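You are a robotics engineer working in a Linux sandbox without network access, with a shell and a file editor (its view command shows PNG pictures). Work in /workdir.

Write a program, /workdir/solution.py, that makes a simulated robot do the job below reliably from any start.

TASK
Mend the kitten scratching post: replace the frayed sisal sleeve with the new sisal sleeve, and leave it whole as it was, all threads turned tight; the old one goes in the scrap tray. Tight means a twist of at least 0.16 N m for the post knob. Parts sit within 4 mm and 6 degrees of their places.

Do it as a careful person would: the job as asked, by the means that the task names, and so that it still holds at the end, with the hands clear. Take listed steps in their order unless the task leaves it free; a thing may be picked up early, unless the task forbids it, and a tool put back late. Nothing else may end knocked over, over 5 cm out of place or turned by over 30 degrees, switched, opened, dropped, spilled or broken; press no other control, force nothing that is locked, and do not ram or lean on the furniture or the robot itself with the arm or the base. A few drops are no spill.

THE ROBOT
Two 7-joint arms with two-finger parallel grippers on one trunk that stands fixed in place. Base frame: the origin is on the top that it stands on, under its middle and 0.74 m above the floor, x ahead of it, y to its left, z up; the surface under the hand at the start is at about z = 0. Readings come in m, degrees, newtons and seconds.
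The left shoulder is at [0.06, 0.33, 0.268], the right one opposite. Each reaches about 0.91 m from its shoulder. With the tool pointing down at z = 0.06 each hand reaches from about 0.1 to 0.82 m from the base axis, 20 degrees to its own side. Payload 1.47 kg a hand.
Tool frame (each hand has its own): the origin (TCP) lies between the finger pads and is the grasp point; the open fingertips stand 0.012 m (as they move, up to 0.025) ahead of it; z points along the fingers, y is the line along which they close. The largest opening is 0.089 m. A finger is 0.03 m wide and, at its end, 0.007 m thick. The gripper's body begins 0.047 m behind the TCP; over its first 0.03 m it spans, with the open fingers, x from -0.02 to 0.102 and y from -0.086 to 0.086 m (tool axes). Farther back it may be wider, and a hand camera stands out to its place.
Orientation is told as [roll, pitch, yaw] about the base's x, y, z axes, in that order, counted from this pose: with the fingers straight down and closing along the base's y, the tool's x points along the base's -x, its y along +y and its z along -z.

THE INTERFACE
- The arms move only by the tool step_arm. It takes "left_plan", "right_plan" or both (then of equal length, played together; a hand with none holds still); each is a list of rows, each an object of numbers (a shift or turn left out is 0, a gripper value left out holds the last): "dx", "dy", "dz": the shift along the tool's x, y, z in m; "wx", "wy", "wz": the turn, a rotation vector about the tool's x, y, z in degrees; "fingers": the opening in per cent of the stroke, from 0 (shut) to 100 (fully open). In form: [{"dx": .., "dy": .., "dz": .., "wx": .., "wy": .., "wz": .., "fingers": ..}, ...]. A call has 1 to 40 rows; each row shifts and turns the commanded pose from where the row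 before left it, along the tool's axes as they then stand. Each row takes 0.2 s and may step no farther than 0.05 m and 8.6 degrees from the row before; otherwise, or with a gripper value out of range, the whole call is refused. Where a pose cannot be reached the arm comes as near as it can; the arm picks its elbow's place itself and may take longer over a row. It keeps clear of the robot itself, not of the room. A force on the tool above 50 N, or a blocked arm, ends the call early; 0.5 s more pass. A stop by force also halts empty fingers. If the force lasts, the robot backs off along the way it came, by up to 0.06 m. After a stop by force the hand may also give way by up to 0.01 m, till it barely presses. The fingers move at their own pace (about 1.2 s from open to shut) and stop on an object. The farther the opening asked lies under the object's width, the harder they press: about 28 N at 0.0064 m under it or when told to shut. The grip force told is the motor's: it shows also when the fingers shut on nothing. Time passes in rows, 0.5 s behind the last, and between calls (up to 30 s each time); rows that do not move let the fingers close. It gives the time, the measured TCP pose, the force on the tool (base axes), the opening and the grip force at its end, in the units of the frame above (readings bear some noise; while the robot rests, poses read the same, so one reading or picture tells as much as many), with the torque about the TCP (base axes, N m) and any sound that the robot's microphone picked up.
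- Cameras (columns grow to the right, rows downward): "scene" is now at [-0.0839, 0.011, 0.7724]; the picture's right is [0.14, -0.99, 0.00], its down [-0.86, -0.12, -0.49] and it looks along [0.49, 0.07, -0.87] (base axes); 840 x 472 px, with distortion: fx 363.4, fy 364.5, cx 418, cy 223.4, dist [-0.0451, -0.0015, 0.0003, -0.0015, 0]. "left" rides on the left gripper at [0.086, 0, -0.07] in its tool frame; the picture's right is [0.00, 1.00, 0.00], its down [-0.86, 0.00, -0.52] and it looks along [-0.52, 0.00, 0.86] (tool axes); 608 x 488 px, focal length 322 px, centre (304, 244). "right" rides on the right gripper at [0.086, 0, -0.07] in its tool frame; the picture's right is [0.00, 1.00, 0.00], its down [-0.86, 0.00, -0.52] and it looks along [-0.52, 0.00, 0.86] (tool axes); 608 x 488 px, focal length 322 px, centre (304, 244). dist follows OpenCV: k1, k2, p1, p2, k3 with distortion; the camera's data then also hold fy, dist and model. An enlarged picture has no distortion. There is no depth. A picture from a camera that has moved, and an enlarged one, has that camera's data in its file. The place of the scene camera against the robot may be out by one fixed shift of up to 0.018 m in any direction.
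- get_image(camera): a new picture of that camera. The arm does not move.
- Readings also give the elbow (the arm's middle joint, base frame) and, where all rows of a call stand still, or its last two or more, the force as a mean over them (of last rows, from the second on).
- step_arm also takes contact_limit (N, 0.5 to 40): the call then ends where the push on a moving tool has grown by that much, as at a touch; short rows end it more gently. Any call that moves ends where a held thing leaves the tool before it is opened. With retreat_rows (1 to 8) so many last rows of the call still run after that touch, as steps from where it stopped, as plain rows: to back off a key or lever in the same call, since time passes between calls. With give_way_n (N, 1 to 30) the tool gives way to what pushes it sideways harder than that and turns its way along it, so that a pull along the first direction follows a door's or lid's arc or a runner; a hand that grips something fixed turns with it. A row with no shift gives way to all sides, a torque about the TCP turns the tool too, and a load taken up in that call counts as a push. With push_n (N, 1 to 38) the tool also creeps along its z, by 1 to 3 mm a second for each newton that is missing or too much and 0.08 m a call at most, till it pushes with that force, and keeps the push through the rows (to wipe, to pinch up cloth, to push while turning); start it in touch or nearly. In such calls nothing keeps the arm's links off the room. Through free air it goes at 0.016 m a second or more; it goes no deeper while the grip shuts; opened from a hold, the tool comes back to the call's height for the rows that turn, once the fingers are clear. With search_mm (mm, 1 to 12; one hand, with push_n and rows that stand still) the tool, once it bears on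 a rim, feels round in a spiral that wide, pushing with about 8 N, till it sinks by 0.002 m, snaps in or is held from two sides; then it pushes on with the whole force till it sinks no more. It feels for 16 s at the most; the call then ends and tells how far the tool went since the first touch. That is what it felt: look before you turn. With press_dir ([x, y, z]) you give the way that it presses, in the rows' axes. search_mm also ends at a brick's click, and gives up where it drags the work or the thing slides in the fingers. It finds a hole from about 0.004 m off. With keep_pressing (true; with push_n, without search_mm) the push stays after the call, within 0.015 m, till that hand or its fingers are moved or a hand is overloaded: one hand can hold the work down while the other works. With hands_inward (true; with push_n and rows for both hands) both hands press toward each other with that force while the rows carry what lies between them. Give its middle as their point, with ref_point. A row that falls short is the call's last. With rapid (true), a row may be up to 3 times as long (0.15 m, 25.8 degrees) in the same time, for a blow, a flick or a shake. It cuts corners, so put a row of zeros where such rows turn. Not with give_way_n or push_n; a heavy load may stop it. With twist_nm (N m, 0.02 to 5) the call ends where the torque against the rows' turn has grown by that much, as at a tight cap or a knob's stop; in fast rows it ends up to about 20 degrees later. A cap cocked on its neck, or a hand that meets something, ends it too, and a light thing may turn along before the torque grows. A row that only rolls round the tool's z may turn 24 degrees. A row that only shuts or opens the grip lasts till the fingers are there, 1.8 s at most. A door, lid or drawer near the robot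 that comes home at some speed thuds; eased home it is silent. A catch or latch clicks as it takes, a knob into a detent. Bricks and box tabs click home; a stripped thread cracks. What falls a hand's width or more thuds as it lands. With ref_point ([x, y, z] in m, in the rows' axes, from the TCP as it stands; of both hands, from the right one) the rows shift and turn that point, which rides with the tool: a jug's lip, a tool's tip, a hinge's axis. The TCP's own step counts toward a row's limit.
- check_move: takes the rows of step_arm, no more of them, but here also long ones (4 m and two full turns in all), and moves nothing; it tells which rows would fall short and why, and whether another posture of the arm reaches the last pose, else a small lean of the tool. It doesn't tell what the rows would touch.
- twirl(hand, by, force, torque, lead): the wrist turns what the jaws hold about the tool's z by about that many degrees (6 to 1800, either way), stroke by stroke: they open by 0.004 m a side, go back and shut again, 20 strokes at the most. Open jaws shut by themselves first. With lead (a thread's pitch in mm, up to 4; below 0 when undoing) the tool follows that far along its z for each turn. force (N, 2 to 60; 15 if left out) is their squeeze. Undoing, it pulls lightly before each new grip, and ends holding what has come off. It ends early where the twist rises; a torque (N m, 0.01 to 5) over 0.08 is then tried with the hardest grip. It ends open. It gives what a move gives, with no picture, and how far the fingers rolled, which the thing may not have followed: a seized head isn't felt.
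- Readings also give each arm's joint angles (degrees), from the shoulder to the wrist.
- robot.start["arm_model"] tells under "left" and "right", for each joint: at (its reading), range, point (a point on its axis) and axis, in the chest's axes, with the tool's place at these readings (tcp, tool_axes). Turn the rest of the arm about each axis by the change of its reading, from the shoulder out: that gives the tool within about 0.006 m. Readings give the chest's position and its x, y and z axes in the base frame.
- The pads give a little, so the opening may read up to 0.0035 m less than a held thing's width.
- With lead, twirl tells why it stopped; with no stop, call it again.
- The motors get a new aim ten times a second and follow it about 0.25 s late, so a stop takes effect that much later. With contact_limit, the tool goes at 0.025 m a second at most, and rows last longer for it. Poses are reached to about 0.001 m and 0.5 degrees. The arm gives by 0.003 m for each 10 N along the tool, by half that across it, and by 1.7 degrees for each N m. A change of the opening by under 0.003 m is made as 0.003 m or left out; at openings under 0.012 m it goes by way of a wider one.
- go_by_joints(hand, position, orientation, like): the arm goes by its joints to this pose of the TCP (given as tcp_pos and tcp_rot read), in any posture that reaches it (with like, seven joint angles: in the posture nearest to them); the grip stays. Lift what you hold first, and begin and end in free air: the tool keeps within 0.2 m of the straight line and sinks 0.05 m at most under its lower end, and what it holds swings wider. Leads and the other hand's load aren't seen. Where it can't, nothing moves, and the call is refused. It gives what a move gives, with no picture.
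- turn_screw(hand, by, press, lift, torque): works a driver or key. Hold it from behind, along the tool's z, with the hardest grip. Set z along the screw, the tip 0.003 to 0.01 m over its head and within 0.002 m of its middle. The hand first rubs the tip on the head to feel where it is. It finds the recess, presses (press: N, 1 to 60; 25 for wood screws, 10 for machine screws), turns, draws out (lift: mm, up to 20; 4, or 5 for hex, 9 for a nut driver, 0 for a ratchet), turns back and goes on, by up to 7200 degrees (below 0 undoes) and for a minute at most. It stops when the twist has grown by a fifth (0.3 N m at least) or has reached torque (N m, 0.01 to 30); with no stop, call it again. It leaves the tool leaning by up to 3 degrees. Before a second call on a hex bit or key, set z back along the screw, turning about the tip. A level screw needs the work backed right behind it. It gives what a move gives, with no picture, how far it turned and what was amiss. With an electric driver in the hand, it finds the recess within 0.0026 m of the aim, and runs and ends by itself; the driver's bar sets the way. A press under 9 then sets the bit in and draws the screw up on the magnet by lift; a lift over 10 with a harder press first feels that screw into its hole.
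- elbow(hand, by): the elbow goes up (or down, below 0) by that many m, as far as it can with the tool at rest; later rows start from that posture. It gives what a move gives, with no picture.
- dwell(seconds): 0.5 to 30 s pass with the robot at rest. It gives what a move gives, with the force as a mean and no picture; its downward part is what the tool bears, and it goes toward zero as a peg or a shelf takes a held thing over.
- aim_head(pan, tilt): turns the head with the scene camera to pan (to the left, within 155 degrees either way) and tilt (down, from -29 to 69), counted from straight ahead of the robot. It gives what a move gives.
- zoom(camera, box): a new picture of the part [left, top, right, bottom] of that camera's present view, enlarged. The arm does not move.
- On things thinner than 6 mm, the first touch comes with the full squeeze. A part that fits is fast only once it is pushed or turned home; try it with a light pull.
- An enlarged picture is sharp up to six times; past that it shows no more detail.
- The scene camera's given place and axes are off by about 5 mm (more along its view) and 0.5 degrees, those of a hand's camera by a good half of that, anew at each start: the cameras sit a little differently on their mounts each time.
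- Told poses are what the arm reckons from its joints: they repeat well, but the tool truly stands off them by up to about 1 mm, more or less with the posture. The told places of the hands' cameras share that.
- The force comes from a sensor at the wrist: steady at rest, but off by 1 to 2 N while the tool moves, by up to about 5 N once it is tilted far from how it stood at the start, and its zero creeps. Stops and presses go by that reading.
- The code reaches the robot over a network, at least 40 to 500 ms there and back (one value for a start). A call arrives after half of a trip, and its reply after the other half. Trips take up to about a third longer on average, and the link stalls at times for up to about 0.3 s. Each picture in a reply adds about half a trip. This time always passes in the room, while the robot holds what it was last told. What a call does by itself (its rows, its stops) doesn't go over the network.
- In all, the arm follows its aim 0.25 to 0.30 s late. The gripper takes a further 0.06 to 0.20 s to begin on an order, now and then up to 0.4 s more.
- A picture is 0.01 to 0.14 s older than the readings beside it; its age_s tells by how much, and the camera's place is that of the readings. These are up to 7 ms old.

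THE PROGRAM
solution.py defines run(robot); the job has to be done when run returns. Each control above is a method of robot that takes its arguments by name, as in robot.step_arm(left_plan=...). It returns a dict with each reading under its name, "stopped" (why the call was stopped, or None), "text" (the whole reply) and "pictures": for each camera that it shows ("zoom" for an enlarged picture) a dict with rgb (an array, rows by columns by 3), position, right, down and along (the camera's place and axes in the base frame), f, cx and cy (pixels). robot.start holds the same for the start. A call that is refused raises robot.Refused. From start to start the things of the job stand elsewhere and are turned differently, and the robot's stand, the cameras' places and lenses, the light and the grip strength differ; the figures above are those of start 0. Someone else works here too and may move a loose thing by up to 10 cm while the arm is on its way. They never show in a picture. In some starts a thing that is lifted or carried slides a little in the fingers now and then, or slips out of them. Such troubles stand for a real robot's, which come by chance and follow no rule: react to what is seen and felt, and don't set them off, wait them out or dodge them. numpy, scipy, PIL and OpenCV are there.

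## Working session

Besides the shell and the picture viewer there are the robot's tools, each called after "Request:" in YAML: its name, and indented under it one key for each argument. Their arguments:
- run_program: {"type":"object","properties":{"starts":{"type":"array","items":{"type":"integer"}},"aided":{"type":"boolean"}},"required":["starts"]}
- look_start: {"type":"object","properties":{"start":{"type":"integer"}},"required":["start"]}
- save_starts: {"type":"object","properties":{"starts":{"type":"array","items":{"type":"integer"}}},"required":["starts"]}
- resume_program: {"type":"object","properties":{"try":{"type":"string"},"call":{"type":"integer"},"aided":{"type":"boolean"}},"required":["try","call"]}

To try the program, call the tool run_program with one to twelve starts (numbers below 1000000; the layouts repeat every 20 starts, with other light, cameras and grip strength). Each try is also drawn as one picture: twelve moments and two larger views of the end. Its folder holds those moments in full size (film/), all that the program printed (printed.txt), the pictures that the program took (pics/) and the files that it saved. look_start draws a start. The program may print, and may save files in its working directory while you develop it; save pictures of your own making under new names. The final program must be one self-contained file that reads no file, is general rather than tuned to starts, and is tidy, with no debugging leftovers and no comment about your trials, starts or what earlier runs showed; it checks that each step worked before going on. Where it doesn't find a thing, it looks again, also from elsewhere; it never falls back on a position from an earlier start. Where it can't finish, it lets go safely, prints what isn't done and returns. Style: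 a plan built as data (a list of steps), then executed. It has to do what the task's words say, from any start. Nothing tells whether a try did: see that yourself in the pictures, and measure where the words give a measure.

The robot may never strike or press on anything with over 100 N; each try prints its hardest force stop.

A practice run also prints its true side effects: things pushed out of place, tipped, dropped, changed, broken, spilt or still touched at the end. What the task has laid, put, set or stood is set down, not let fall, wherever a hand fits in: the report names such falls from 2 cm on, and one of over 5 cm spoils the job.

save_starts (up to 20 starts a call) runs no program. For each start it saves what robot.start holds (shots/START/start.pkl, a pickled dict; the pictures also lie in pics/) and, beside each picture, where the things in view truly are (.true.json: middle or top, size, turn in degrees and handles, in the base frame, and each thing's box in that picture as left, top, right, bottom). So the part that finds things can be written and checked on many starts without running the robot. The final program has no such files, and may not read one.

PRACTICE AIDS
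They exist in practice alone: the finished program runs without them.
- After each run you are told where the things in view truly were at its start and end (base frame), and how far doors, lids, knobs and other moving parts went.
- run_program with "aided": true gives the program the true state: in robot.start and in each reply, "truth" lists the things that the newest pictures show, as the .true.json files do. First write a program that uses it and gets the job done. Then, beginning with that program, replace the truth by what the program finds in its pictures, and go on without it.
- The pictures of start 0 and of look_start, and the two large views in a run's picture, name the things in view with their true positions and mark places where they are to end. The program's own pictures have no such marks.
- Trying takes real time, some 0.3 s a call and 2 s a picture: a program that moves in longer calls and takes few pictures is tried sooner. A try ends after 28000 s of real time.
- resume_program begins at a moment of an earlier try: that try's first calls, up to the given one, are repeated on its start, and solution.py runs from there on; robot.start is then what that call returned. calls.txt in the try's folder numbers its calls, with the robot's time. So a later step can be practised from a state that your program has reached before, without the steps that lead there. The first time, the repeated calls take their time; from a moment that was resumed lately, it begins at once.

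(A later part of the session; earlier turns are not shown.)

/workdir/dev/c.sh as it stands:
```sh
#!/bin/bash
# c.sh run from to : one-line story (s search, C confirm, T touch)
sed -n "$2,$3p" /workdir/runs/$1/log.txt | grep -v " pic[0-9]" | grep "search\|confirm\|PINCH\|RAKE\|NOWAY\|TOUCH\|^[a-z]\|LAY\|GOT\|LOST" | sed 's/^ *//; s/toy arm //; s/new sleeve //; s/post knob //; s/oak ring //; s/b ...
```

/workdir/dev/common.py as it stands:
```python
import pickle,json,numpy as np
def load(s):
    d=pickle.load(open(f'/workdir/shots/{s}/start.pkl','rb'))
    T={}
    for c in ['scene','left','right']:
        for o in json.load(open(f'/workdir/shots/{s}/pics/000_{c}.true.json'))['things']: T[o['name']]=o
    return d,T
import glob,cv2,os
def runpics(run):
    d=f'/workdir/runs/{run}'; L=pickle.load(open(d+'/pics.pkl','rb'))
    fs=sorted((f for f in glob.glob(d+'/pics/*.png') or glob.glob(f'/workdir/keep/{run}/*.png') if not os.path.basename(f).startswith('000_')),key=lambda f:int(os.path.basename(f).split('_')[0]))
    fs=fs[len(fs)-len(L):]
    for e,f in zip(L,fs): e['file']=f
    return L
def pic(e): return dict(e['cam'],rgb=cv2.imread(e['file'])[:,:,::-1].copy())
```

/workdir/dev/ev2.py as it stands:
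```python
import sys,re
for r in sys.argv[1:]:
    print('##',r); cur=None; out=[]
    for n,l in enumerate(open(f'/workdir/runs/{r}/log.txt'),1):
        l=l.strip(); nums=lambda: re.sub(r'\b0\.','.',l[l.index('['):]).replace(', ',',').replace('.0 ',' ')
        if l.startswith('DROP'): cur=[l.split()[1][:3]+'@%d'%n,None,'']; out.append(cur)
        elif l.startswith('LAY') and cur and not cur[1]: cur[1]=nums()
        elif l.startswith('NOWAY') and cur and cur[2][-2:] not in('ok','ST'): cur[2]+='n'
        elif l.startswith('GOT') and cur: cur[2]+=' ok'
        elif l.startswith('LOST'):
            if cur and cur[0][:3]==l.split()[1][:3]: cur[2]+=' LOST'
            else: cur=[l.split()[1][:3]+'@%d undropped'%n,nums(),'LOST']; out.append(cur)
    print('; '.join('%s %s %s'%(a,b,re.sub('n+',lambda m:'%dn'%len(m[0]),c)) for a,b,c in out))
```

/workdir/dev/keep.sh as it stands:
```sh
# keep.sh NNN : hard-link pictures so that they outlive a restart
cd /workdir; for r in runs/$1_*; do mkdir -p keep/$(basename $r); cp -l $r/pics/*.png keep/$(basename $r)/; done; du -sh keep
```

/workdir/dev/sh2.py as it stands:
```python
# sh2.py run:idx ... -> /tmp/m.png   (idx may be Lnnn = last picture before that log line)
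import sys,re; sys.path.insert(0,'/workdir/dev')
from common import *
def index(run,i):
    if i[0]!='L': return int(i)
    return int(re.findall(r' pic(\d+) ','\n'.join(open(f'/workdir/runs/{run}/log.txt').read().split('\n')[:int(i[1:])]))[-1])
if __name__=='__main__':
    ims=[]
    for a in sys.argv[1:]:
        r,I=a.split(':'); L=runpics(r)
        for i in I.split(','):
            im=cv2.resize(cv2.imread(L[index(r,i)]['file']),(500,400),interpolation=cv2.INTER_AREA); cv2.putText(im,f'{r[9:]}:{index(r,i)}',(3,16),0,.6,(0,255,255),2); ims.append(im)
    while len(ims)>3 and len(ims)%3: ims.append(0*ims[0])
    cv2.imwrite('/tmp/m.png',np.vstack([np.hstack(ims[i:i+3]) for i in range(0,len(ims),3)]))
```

Request:
run_program:
  starts: [0,1,3,4,7,8,11,12]
  aided: true

```text
start 0: the program ran to its end; ended at 2178 s after 789 calls; force stops 0; side effects: claw sleeve worn was dropped, not set down; picture: runs/029_start0/film.png
truly, at the start (base frame, m): new sisal sleeve middle [0.214, 0.248, 0.085], turned -9.0 degrees; oak ring middle [0.29, 0.07, 0.19], turned -90.0 degrees; grooming brush ring middle [0.29, 0.07, 0.213], turned -90.0 degrees; toy arm middle [0.29, 0.07, 0.248], turned -90.0 degrees; post knob middle [0.29, 0.07, 0.257], turned -90.0 degrees; frayed sisal sleeve middle [0.29, 0.07, 0.107], turned -90.0 degrees; scrap tray inside top [0.29, -0.128, 0.014], turned -90.0 degrees; kitten post foot middle [0.29, 0.07, 0.133], turned -90.0 degrees
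truly, at the end (base frame, m): new sisal sleeve middle [0.29, 0.07, 0.107], turned -12.0 degrees; oak ring middle [0.291, 0.07, 0.19], turned -71.0 degrees; grooming brush ring middle [0.29, 0.07, 0.213], turned 156.0 degrees; toy arm middle [0.419, -0.313, 0.017], turned -148.0 degrees; post knob middle [0.424, -0.074, 0.014], turned 2.0 degrees; frayed sisal sleeve middle [0.293, -0.118, 0.04], turned -100.0 degrees; scrap tray inside top [0.29, -0.128, 0.014], turned -90.0 degrees
rm did not stay where it was put
recover toy arm: the toy arm is nowhere to be seen
LOST toy arm [0.419, -0.313, 0.017] -148.0 120 real 3045 s

start 1: the program ran to its end; ended at 1824 s after 378 calls; force stops 0; side effects: claw sleeve worn was dropped, not set down; picture: runs/029_start1/film.png
truly, at the start (base frame, m): new sisal sleeve middle [0.248, 0.255, 0.085], turned 156.0 degrees; oak ring middle [0.29, 0.07, 0.19], turned -90.0 degrees; grooming brush ring middle [0.29, 0.07, 0.213], turned -90.0 degrees; toy arm middle [0.29, 0.07, 0.248], turned -90.0 degrees; post knob middle [0.29, 0.07, 0.257], turned -90.0 degrees; frayed sisal sleeve middle [0.29, 0.07, 0.107], turned -90.0 degrees; scrap tray inside top [0.29, -0.128, 0.014], turned -90.0 degrees; scratching post leaflet middle [0.591, 0.112, 0.133], turned -97.0 degrees; scrap tray middle [0.29, -0.128, 0.026], turned -90.0 degrees
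truly, at the end (base frame, m): new sisal sleeve middle [0.248, 0.255, 0.085], turned 156.0 degrees; oak ring middle [0.436, 0.09, 0.008], turned 42.0 degrees; grooming brush ring middle [0.432, 0.164, 0.015], turned -59.0 degrees; toy arm middle [0.432, -0.27, 0.02], turned 171.0 degrees; post knob middle [0.424, -0.074, 0.014], turned -1.0 degrees; frayed sisal sleeve middle [0.469, 0.02, 0.031], turned 162.0 degrees; scrap tray inside top [0.29, -0.128, 0.014], turned -90.0 degrees
 the frayed sleeve
recover frayed sleeve: the frayed sleeve is nowhere to be seen
LOST frayed sleeve [0.469, 0.02, 0.031] 162.0 86 real 2856 s

start 3: the program ran to its end; ended at 858 s after 250 calls; force stops 0; side effects: none; picture: runs/029_start3/film.png
truly, at the start (base frame, m): new sisal sleeve middle [0.219, 0.322, 0.085], turned 96.0 degrees; oak ring middle [0.24, 0.17, 0.19], turned -90.0 degrees; grooming brush ring middle [0.24, 0.17, 0.213], turned -90.0 degrees; toy arm middle [0.24, 0.17, 0.248], turned -90.0 degrees; post knob middle [0.24, 0.17, 0.257], turned -90.0 degrees; frayed sisal sleeve middle [0.24, 0.17, 0.107], turned -90.0 degrees; scrap tray inside top [0.24, -0.028, 0.014], turned -90.0 degrees; scratching post leaflet middle [0.508, 0.151, 0.133], turned -81.0 degrees; kitten post foot middle [0.24, 0.17, 0.133], turned -90.0 degrees; scrap tray middle [0.24, -0.028, 0.026], turned -90.0 degrees; mending board middle [0.24, 0.17, 0.005], turned -90.0 degrees
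truly, at the end (base frame, m): new sisal sleeve middle [0.219, 0.322, 0.085], turned 96.0 degrees; oak ring middle [0.291, -0.18, 0.008], turned -162.0 degrees; grooming brush ring middle [0.361, -0.15, 0.015], turned -77.0 degrees; toy arm middle [0.228, -0.21, 0.02], turned -93.0 degrees; post knob middle [0.376, 0.06, 0.014], turned 35.0 degrees; frayed sisal sleeve middle [0.374, 0.131, 0.075], turned -170.0 degrees; scrap tray inside top [0.24, -0.028, 0.014], turned -90.0 degrees
t was put
recover frayed sleeve: the frayed sleeve did not stay where it was put
LOST frayed sleeve [0.374, 0.131, 0.075] -170.0 0 real 1432 s

start 4: the program ran to its end; ended at 2930 s after 1136 calls; force stops 0; side effects: none; picture: runs/029_start4/film.png
truly, at the start (base frame, m): new sisal sleeve middle [0.217, 0.283, 0.085], turned -155.0 degrees; oak ring middle [0.29, 0.07, 0.19], turned -90.0 degrees; grooming brush ring middle [0.29, 0.07, 0.213], turned -90.0 degrees; toy arm middle [0.29, 0.07, 0.248], turned -90.0 degrees; post knob middle [0.29, 0.07, 0.257], turned -90.0 degrees; frayed sisal sleeve middle [0.29, 0.07, 0.107], turned -90.0 degrees; scrap tray inside top [0.29, -0.128, 0.014], turned -90.0 degrees
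truly, at the end (base frame, m): new sisal sleeve middle [0.29, 0.07, 0.107], turned 125.0 degrees; oak ring middle [0.291, 0.07, 0.19], turned 56.0 degrees; grooming brush ring middle [0.29, 0.069, 0.213], turned -38.0 degrees; toy arm middle [0.29, 0.069, 0.248], turned 90.0 degrees; post knob middle [0.325, 0.034, 0.046], turned -61.0 degrees; frayed sisal sleeve middle [0.29, -0.121, 0.04], turned 90.0 degrees; scrap tray inside top [0.29, -0.128, 0.014], turned -90.0 degrees
get round the post knob
recover post knob: the fingers do not get round the post knob
LOST post knob [0.325, 0.034, 0.046] -61.0 0 real 3814 s

start 7: the program ran to its end; ended at 982 s after 295 calls; force stops 0; side effects: none; picture: runs/029_start7/film.png
truly, at the start (base frame, m): new sisal sleeve middle [0.21, 0.293, 0.085], turned 123.0 degrees; oak ring middle [0.29, 0.12, 0.19], turned -90.0 degrees; grooming brush ring middle [0.29, 0.12, 0.213], turned -90.0 degrees; toy arm middle [0.29, 0.12, 0.248], turned -90.0 degrees; post knob middle [0.29, 0.12, 0.257], turned -90.0 degrees; frayed sisal sleeve middle [0.29, 0.12, 0.107], turned -90.0 degrees; scrap tray inside top [0.29, -0.078, 0.014], turned -90.0 degrees; scrap tray middle [0.29, -0.078, 0.026], turned -90.0 degrees; scratching post leaflet middle [0.575, 0.168, 0.133], turned -99.0 degrees; kitten post foot middle [0.29, 0.12, 0.133], turned -90.0 degrees
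truly, at the end (base frame, m): new sisal sleeve middle [0.21, 0.293, 0.085], turned 123.0 degrees; oak ring middle [0.404, -0.209, 0.008], turned -156.0 degrees; grooming brush ring middle [0.432, 0.24, 0.015], turned -172.0 degrees; toy arm middle [0.311, -0.275, 0.02], turned -128.0 degrees; post knob middle [0.424, 0.075, 0.014], turned 30.0 degrees; frayed sisal sleeve middle [0.431, 0.32, 0.043], turned 0.0 degrees; scrap tray inside top [0.29, -0.077, 0.014], turned -90.0 degrees

recover frayed sleeve: the frayed sleeve did not come to rest at the right height
LOST frayed sleeve [0.431, 0.32, 0.043] 0.0 104 real 1542 s

start 8: the program ran to its end; ended at 1279 s after 288 calls; force stops 0; side effects: claw sleeve worn was dropped, not set down; picture: runs/029_start8/film.png
truly, at the start (base frame, m): new sisal sleeve middle [0.244, 0.221, 0.085], turned -45.0 degrees; oak ring middle [0.29, 0.07, 0.19], turned -90.0 degrees; grooming brush ring middle [0.29, 0.07, 0.213], turned -90.0 degrees; toy arm middle [0.29, 0.07, 0.248], turned -90.0 degrees; post knob middle [0.29, 0.07, 0.257], turned -90.0 degrees; frayed sisal sleeve middle [0.29, 0.07, 0.107], turned -90.0 degrees; scrap tray inside top [0.29, -0.128, 0.014], turned -90.0 degrees; kitten post foot middle [0.29, 0.07, 0.133], turned -90.0 degrees; scrap tray middle [0.29, -0.128, 0.026], turned -90.0 degrees; mending board middle [0.29, 0.07, 0.005], turned -90.0 degrees; scratching post leaflet middle [0.545, 0.155, 0.133], turned -100.0 degrees
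truly, at the end (base frame, m): new sisal sleeve middle [0.244, 0.221, 0.085], turned -45.0 degrees; oak ring middle [0.242, -0.316, 0.008], turned 48.0 degrees; grooming brush ring middle [0.292, -0.255, 0.015], turned -108.0 degrees; toy arm middle [0.564, -0.255, 0.02], turned -120.0 degrees; post knob middle [0.432, -0.254, 0.014], turned -90.0 degrees; frayed sisal sleeve middle [0.415, 0.021, 0.029], turned -6.0 degrees; scrap tray inside top [0.29, -0.128, 0.014], turned -90.0 degrees
 the frayed sleeve
recover frayed sleeve: the frayed sleeve is nowhere to be seen
LOST frayed sleeve [0.415, 0.021, 0.029] -6.0 92 real 2071 s

start 11: the program ran to its end; ended at 666 s after 195 calls; force stops 0; side effects: none; picture: runs/029_start11/film.png
truly, at the start (base frame, m): new sisal sleeve middle [0.313, 0.255, 0.085], turned 99.0 degrees; oak ring middle [0.29, 0.07, 0.19], turned -90.0 degrees; grooming brush ring middle [0.29, 0.07, 0.213], turned -90.0 degrees; toy arm middle [0.29, 0.07, 0.248], turned -90.0 degrees; post knob middle [0.29, 0.07, 0.257], turned -90.0 degrees; frayed sisal sleeve middle [0.29, 0.07, 0.107], turned -90.0 degrees; scrap tray inside top [0.29, -0.128, 0.014], turned -90.0 degrees; scratching post leaflet middle [0.549, 0.009, 0.133], turned -96.0 degrees
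truly, at the end (base frame, m): new sisal sleeve middle [0.313, 0.255, 0.085], turned 99.0 degrees; oak ring middle [0.242, -0.255, 0.008], turned 180.0 degrees; grooming brush ring middle [0.425, 0.15, 0.015], turned -55.0 degrees; toy arm middle [0.298, -0.315, 0.02], turned 0.0 degrees; post knob middle [0.419, -0.045, 0.014], turned 0.0 degrees; frayed sisal sleeve middle [0.297, -0.233, 0.075], turned -103.0 degrees; scrap tray inside top [0.29, -0.128, 0.014], turned -90.0 degrees
as put
recover frayed sleeve: the frayed sleeve did not stay where it was put
LOST frayed sleeve [0.297, -0.233, 0.075] -103.0 180 real 932 s

start 12: the program ran to its end; ended at 2426 s after 798 calls; force stops 0; side effects: none; picture: runs/029_start12/film.png
truly, at the start (base frame, m): new sisal sleeve middle [0.228, 0.211, 0.085], turned -40.0 degrees; oak ring middle [0.29, 0.07, 0.19], turned -90.0 degrees; grooming brush ring middle [0.29, 0.07, 0.213], turned -90.0 degrees; toy arm middle [0.29, 0.07, 0.248], turned -90.0 degrees; post knob middle [0.29, 0.07, 0.257], turned -90.0 degrees; frayed sisal sleeve middle [0.29, 0.07, 0.107], turned -90.0 degrees; scrap tray inside top [0.29, -0.128, 0.014], turned -90.0 degrees
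truly, at the end (base frame, m): new sisal sleeve middle [0.289, 0.069, 0.107], turned 173.0 degrees; oak ring middle [0.29, 0.069, 0.19], turned -151.0 degrees; grooming brush ring middle [0.29, 0.069, 0.213], turned 108.0 degrees; toy arm middle [0.278, -0.347, 0.017], turned 1.0 degrees; post knob middle [0.423, 0.001, 0.014], turned -149.0 degrees; frayed sisal sleeve middle [0.289, -0.121, 0.04], turned 88.0 degrees
: the toy arm is nowhere to be seen
recover toy arm: the toy arm is nowhere to be seen
LOST toy arm [0.278, -0.347, 0.017] 1.0 120 real 3677 s
```

```bash
cd /workdir && bash dev/keep.sh 029; python3 dev/ev2.py $(cd runs; ls -d 029*); for s in 0 12 7; do echo "## $s"; grep -n "^[a-zL]" runs/029_start$s/log.txt | cut -c1-100; done
```

```text
1.4G	keep
## 029_start0
fra@223 [.352,-.117,.056] -19 77  ok; new@542 [.312,.05,.302] 32 24  ok; new@660 [.419,.075,.075] -14 0  ok; oak@789 [.419,-.147,.008] 139 180  ok; bru@930 [.253,.003,.047] -173 180  ok; toy@1083 [.394,.045,.035] -147 104  ok; toy@1215 [.421,-.184,.038] 171 87  LOST
## 029_start1
fra@219 [.467,.02,.033] 152 85 3n LOST
## 029_start11
fra@215 [.282,-.127,.04] -91 90  ok LOST
## 029_start12
fra@210 [.29,.041,.302] -93 23  ok; new@610 [.227,.263,.036] 1 90  ok; new@767 [.289,.07,.107] 156 180  ok; oak@890 [.326,.118,.04] -95 0  ok; bru@1043 [.302,.074,.255] 87 47  ok; toy@1192 [.34,-.408,.017] 180 120  ok; toy@1276 None  LOST
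## 029_start3
fra@215 [.287,.01,.058] -94 76  ok LOST
## 029_start4
fra@215 [.29,-.101,.058] 170 105  ok; new@454 [.29,.069,.107] 178 0  ok; new@526 [.345,.048,.107] -165 0  ok; oak@657 [.308,.005,.04] -89 0  ok; bru@805 [.288,-.176,.04] -179 90  ok; toy@1017 [.282,.068,.254] 90 22  ok; toy@1118 [.29,.078,.254] 85 21  ok; pos@1269 [.325,.034,.046] -61 0 13n LOST
## 029_start7
fra@219 [.355,-.068,.056] -12 77  LOST
## 029_start8
fra@211 [.411,.022,.031] -5 92 2n LOST
## 0
122:lay the toy arm aside: the part has left the fingers
1128:recover toy arm: the toy arm did not stay where it was put
1276:recover toy arm: the toy arm did not stay where it was put
1344:recover toy arm: the toy arm is nowhere to be seen
1348:LOST toy arm [0.419, -0.313, 0.017] -148.0 120
## 12
257:recover frayed sleeve: the frayed sleeve did not stay where it was put
450:lay the frayed sleeve in the scrap tray: the left arm has no clear way
929:recover oak ring: the part has left the fingers
1342:recover toy arm: the toy arm is nowhere to be seen
1410:recover toy arm: the toy arm is nowhere to be seen
1414:LOST toy arm [0.278, -0.347, 0.017] 1.0 120
## 7
262:recover frayed sleeve: the frayed sleeve did not come to rest at the right height
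472:recover frayed sleeve: the frayed sleeve did not come to rest at the right height
493:LOST frayed sleeve [0.431, 0.32, 0.043] 0.0 104
```

```bash
cd /workdir && for a in "0 1083 1128" "0 1215 1344" "12 1276 1342" "1 219 420" "8 211 330" "7 219 493" "4 1269 1400"; do set -- $a; echo "## $1"; bash dev/c.sh 029_start$1 $2 $3 | cut -c1-620; done; python3 dev/sh2.py 029_start12:L1292 029_start1:L240 029_start8:L232 029_start4:L1283 029_start12:L257 029_start7:L492
```

```text
## 0
s .43 [.401 .035 .038] 104 -147|LAY [.394 .045 .035] -147.0 104|PINCH toy arm|C .25 [.401 .035 .038] 104 -147|T[.356 -.300 .035]|C -.65 [.415 -.270 .002] 104 -146|recover toy arm: did not stay where it was put
## 0
s .2 [.515 -.142 .023] 121 -135|s .3 [.420 -.172 .036] 79 -8|LAY [.421 -.184 .038] 171.0 87|PINCH toy arm|C .49 [.423 -.171 .039] 92 -9|T[.476 -.266 .029]|C -.07 [.418 -.302 .039] 92 36|recover toy arm: did not stay where it was put|s .07 [.309 -.149 .037] 121 170|s .04 [.303 -.090 .037] 121 174|s .02 [.3 -.200 .023] 121 -179|s .07 [.308 -.149 .037] 121 169|s .06 [.304 -.092 .037] 121 172|recover toy arm: is nowhere to be seen
## 12
s .07 [.301 -.200 .023] 121 178|s .05 [.300 -.094 .037] 121 -179|s .06 [.300 -.093 .037] 121 178|s .05 [.300 -.093 .037] 121 178|s .08 [.299 -.095 .037] 121 179|recover toy arm: is nowhere to be seen
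## 1
s .14 [.460 .017 .048] 107 -3|s .15 [.467 .020 .026] 90 -9|s .17 [.467 .020 .026] 90 -9|s .17 [.467 .020 .026] 90 -9|s .16 [.467 .020 .026] 90 -9|LAY [.467 .02 .033] 152.0 85|C .27 [.467 .022 .026] 90 -9|T[.459 -.027 .059]|NOWAY frayed sleeve|s .11 [.454 .021 .050] 108 -9|s .11 [.454 .019 .050] 72 171|s .09 [.452 .018 .050] 72 170|s .09 [.455 .019 .050] 72 173|s .08 [.455 .019 .050] 72 172|C .16 [.468 .003 .050] 108 -10|s .08 [.454 .018 .048] 73 171|s .08 [.454 .018 .050] 108 -5|s .09 [.454 .019 .052] 71 173|s .08 [.453 .02 .052] 109 -6
## 8
s .2 [.407 .021 .026] 90 -4|s .21 [.409 .021 .031] 94 171|s .17 [.410 .020 .026] 90 172|s .18 [.410 .020 .026] 90 172|s .16 [.41 .020 .026] 90 172|LAY [.411 .022 .031] -5.0 92|C .35 [.410 .021 .031] 94 172|T[.402 -.027 .065]|C .21 [.407 .040 .031] 94 178|C .39 [.412 .022 .030] 91 172|C .36 [.413 .023 .030] 91 171|T[.405 -.027 .064]|C .36 [.415 .102 .026] 90 .7
## 7
s .35 [.353 -.067 .055] 78 167|LAY [.355 -.068 .056] -12.0 77|C .27 [.355 -.068 .055] 78 167|T[.327 -.171 .064]|recover frayed sleeve: did not come to rest at right height|T[.327 -.170 .064]|T[.327 -.170 .063]|s .3 [.288 -.200 .026] 90 111|s .32 [.289 -.200 .028] 91 122|LAY [.29 -.201 .027] -68.0 90|C .25 [.295 -.199 .028] 91 121|T[.269 -.194 .029]|C .25 [.226 -.198 .026] 90 -179|C .14 [.218 -.199 .026] 90 -179|s .18 [.229 -.200 .026] 90 90|s .2 [.230 -.198 .042] 104 86|s .18 [.228 -.200 .026] 90 90|s .06 [.258 -.198 .026] 90 91|s .17 [.227 -.2 .026] 90 89|C .34 [.226 -.199 .026] 90 90|C .27 [.234 -.199 .026] 90 
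## 4
s .37 [.324 .034 .046] 0 -3|LAY [.325 .034 .046] -61.0 0|NOWAY post knob|s .25 [.324 .034 .046] 0 -2|s .19 [.324 .034 .046] 0 -1|s .18 [.324 .034 .046] 0 -2|s .18 [.324 .034 .046] 0 3|s .17 [.324 .034 .046] 0 -2|NOWAY post knob|s .13 [.323 .030 .05] 90 3|s .12 [.325 .036 .05] 90 139|s .25 [.320 .033 .054] 141 76|s .22 [.322 .034 .050] 41 -130
```

View /tmp/m.png

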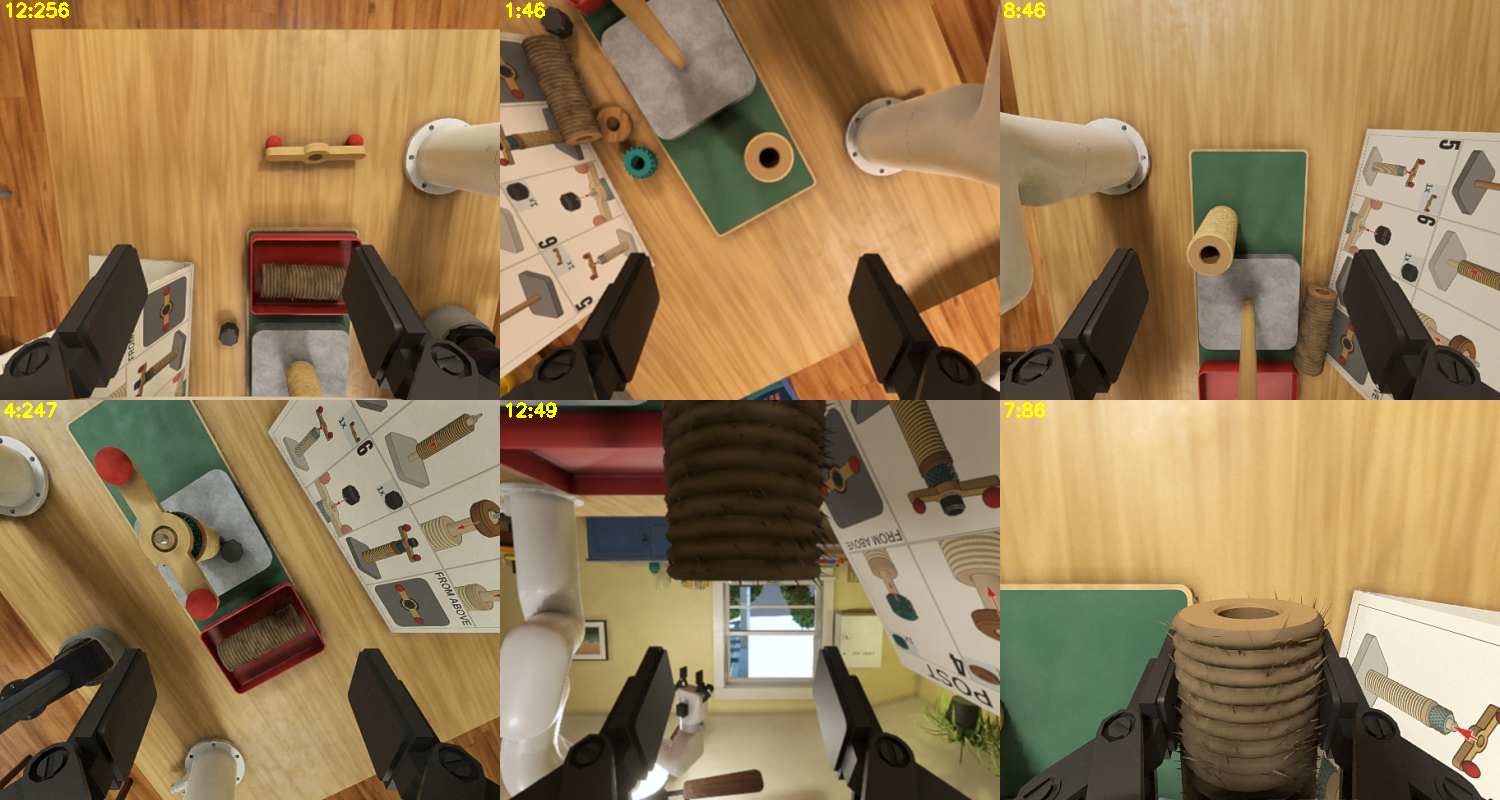

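```bash
cd /workdir && export OMP_NUM_THREADS=1; (python3 dev/eps.py 029 | sed 's/\b0\././g' > /tmp/eps029.txt) & sed -n 232,262p runs/029_start7/log.txt | grep -v " pic\|check every" | sed 's/ q \[.*\]//; s/\b0\././g; s/, /,/g; s/^ *//' | cut -c1-110; sed -n 1,2000p runs/029_start*/log.txt >/dev/null; grep -h "  slid" runs/029*/log.txt | awk '{print $2"/"$5}' | sed 's/\b0\././g' | paste -s -d' '; wait; awk '{print $1+25,$2,$3,$7,$11}' /tmp/eps029.txt | paste -s -d'|'
```

```text
recheck .35 .05 -110.5 184.5 243.8 | -26.7 118.8 123.3
recheck .35 .36 .0 .1 .3 | -28.1 -128.8 -29.2
search frayed sleeve .35 [ .3538 -.0674  .0556] 78 167.4
LAY frayed sleeve [.355,-.068,.056] -12.0 77
#151 step_ l t551.6 [.3024,.6213,.4799] [.1,-.1,-129.7] F [-.7,.2,-.6] w .0888 .2 
#153 step_ l t560.1 [.3641,-.0199,.1414] [.0,-15.3,77.6] F [-.5,.3,.0] w .066 .1 
recheck .27 .28 .6 4.9 -2.4 | -1.7 1.3 -.4
recheck .28 .30 .7 -4.0 2.8 | -1.3 -3.3 2.1
confirm frayed sleeve .27 [ .3551 -.068   .0556] 78 167.6
#155 step_ l t562.1 [.3657,-.0202,.1401] [.0,-15.2,77.7] F [-.7,.4,.0] w .066 .1 
#156 step_ l t565.7 [.3658,-.0199,.0659] [.0,-15.2,77.7] F [-.4,.0,.1] w .066 .0 
recheck .15 .25 .4 4.4 .0 | -.0 .0 .1
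#158 step_ l t567.2 [.3657,-.0201,.0663] [-.1,-15.2,77.6] F [-.5,.2,.2] w .0548 28.5 
T frayed sisal sleeve [.356,-.068,.056] -12.0 77
#160 step_ l t569.4 [.3661,-.0204,.1256] [.2,-14.8,77.6] F [-.3,.5,-2.2] w .0548 28.4 
T frayed sisal sleeve [.356,-.068,.116] -12.0 78
slid .27 2.3 -4.1 -2.8
recheck .86 .87 -.0 .0 -.0 | .0 -.2 -.0
#164 step_ l t582.8 [.3275,-.1697,.0864] [-.1,-2.9,30.0] F [-.4,-.5,-1.9] w .0548 27.5 
T frayed sisal sleeve [.285,-.195,.087] -60.0 90
#165 step_ l t584.9 [.3271,-.1711,.0644] [-.1,-2.9,30.0] F [-.3,-.9,-.8] w .0548 28.0 stopped in row 8 (left h
T frayed sisal sleeve [.285,-.196,.065] -61.0 90
recover frayed sleeve: the frayed sleeve did not come to rest at the right height
-.20/-39.9 .24/-38.3 .17/7.3 -.01/-32.0 -.20/-49.6 .39/-.8 .52/-.8 .52/3.0 .33/2.4 .33/-3.9 .35/.3 .11/6.7 -.00/-32.0 .09/8.3 .44/-.6 .45/1.0 .48/1.2 -.01/-49.8 .35/.0 .32/-4.2 -.03/-35.0 .05/-18.2 .07/-19.7 -.20/-46.7 .23/-1.2 .01/-3.4 .06/5.4 .18/11.9 -.00/-22.0 .25/-1.5 .02/-3.5 .35/-4.2 .26/8.4 .44/-2.5 .09/2.4 -.20/-47.8 -.20/-50.3 .21/-18.7 .31/3.6 .31/2.4 .47/2.8 .42/4.5 .49/5.6 .50/-5.1 .49/2.0 .44/4.4 .30/3.4 .30/-4.3 .38/3.4 .12/-6.0 .04/-36.0 -.03/-58.0 .27/-2.8 .20/.5 .29/6.8 .09/-6.1 .44/9.9 .40/1.8
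25 0 toy 0 .52|26 0 fra 77 .37|27 0 fra 0 .44|28 0 fra 0 .41|29 0 new 24 .43|30 0 new 0 .48|31 0 oak 180 .41|32 0 bru 180 .51|33 0 toy 104 .49|34 0 toy 120 .31|35 0 toy 0 .52|36 0 toy 87 .31|37 0 toy 120 .08|38 1 fra 85 .22|39 11 fra 90 .58|40 11 fra 180 .42|41 12 fra 23 .44|42 12 fra 0 .42|43 12 fra 0 .40|44 12 fra 0 .40|45 12 new 90 .36|46 12 new 180 .54|47 12 oak 0 .61|48 12 oak 0 .48|49 12 bru 47 .39|50 12 toy 120 .37|51 12 toy 0 .38|52 12 toy 120 .04|53 3 fra 76 .46|54 3 fra 0 .41|55 3 fra 0 .43|56 4 fra 105 .45|57 4 fra 110 .36|58 4 new 0 .47|59 4 new 0 .46|60 4 oak 0 .60|61 4 bru 90 .36|62 4 toy 22 .53|63 4 toy 21 .45|64 4 pos 0 .44|65 7 fra 77 .35|66 7 fra 90 .32|67 7 fra 90 .31|68 8 fra 92 .25|69 8 fra 92 .26
```

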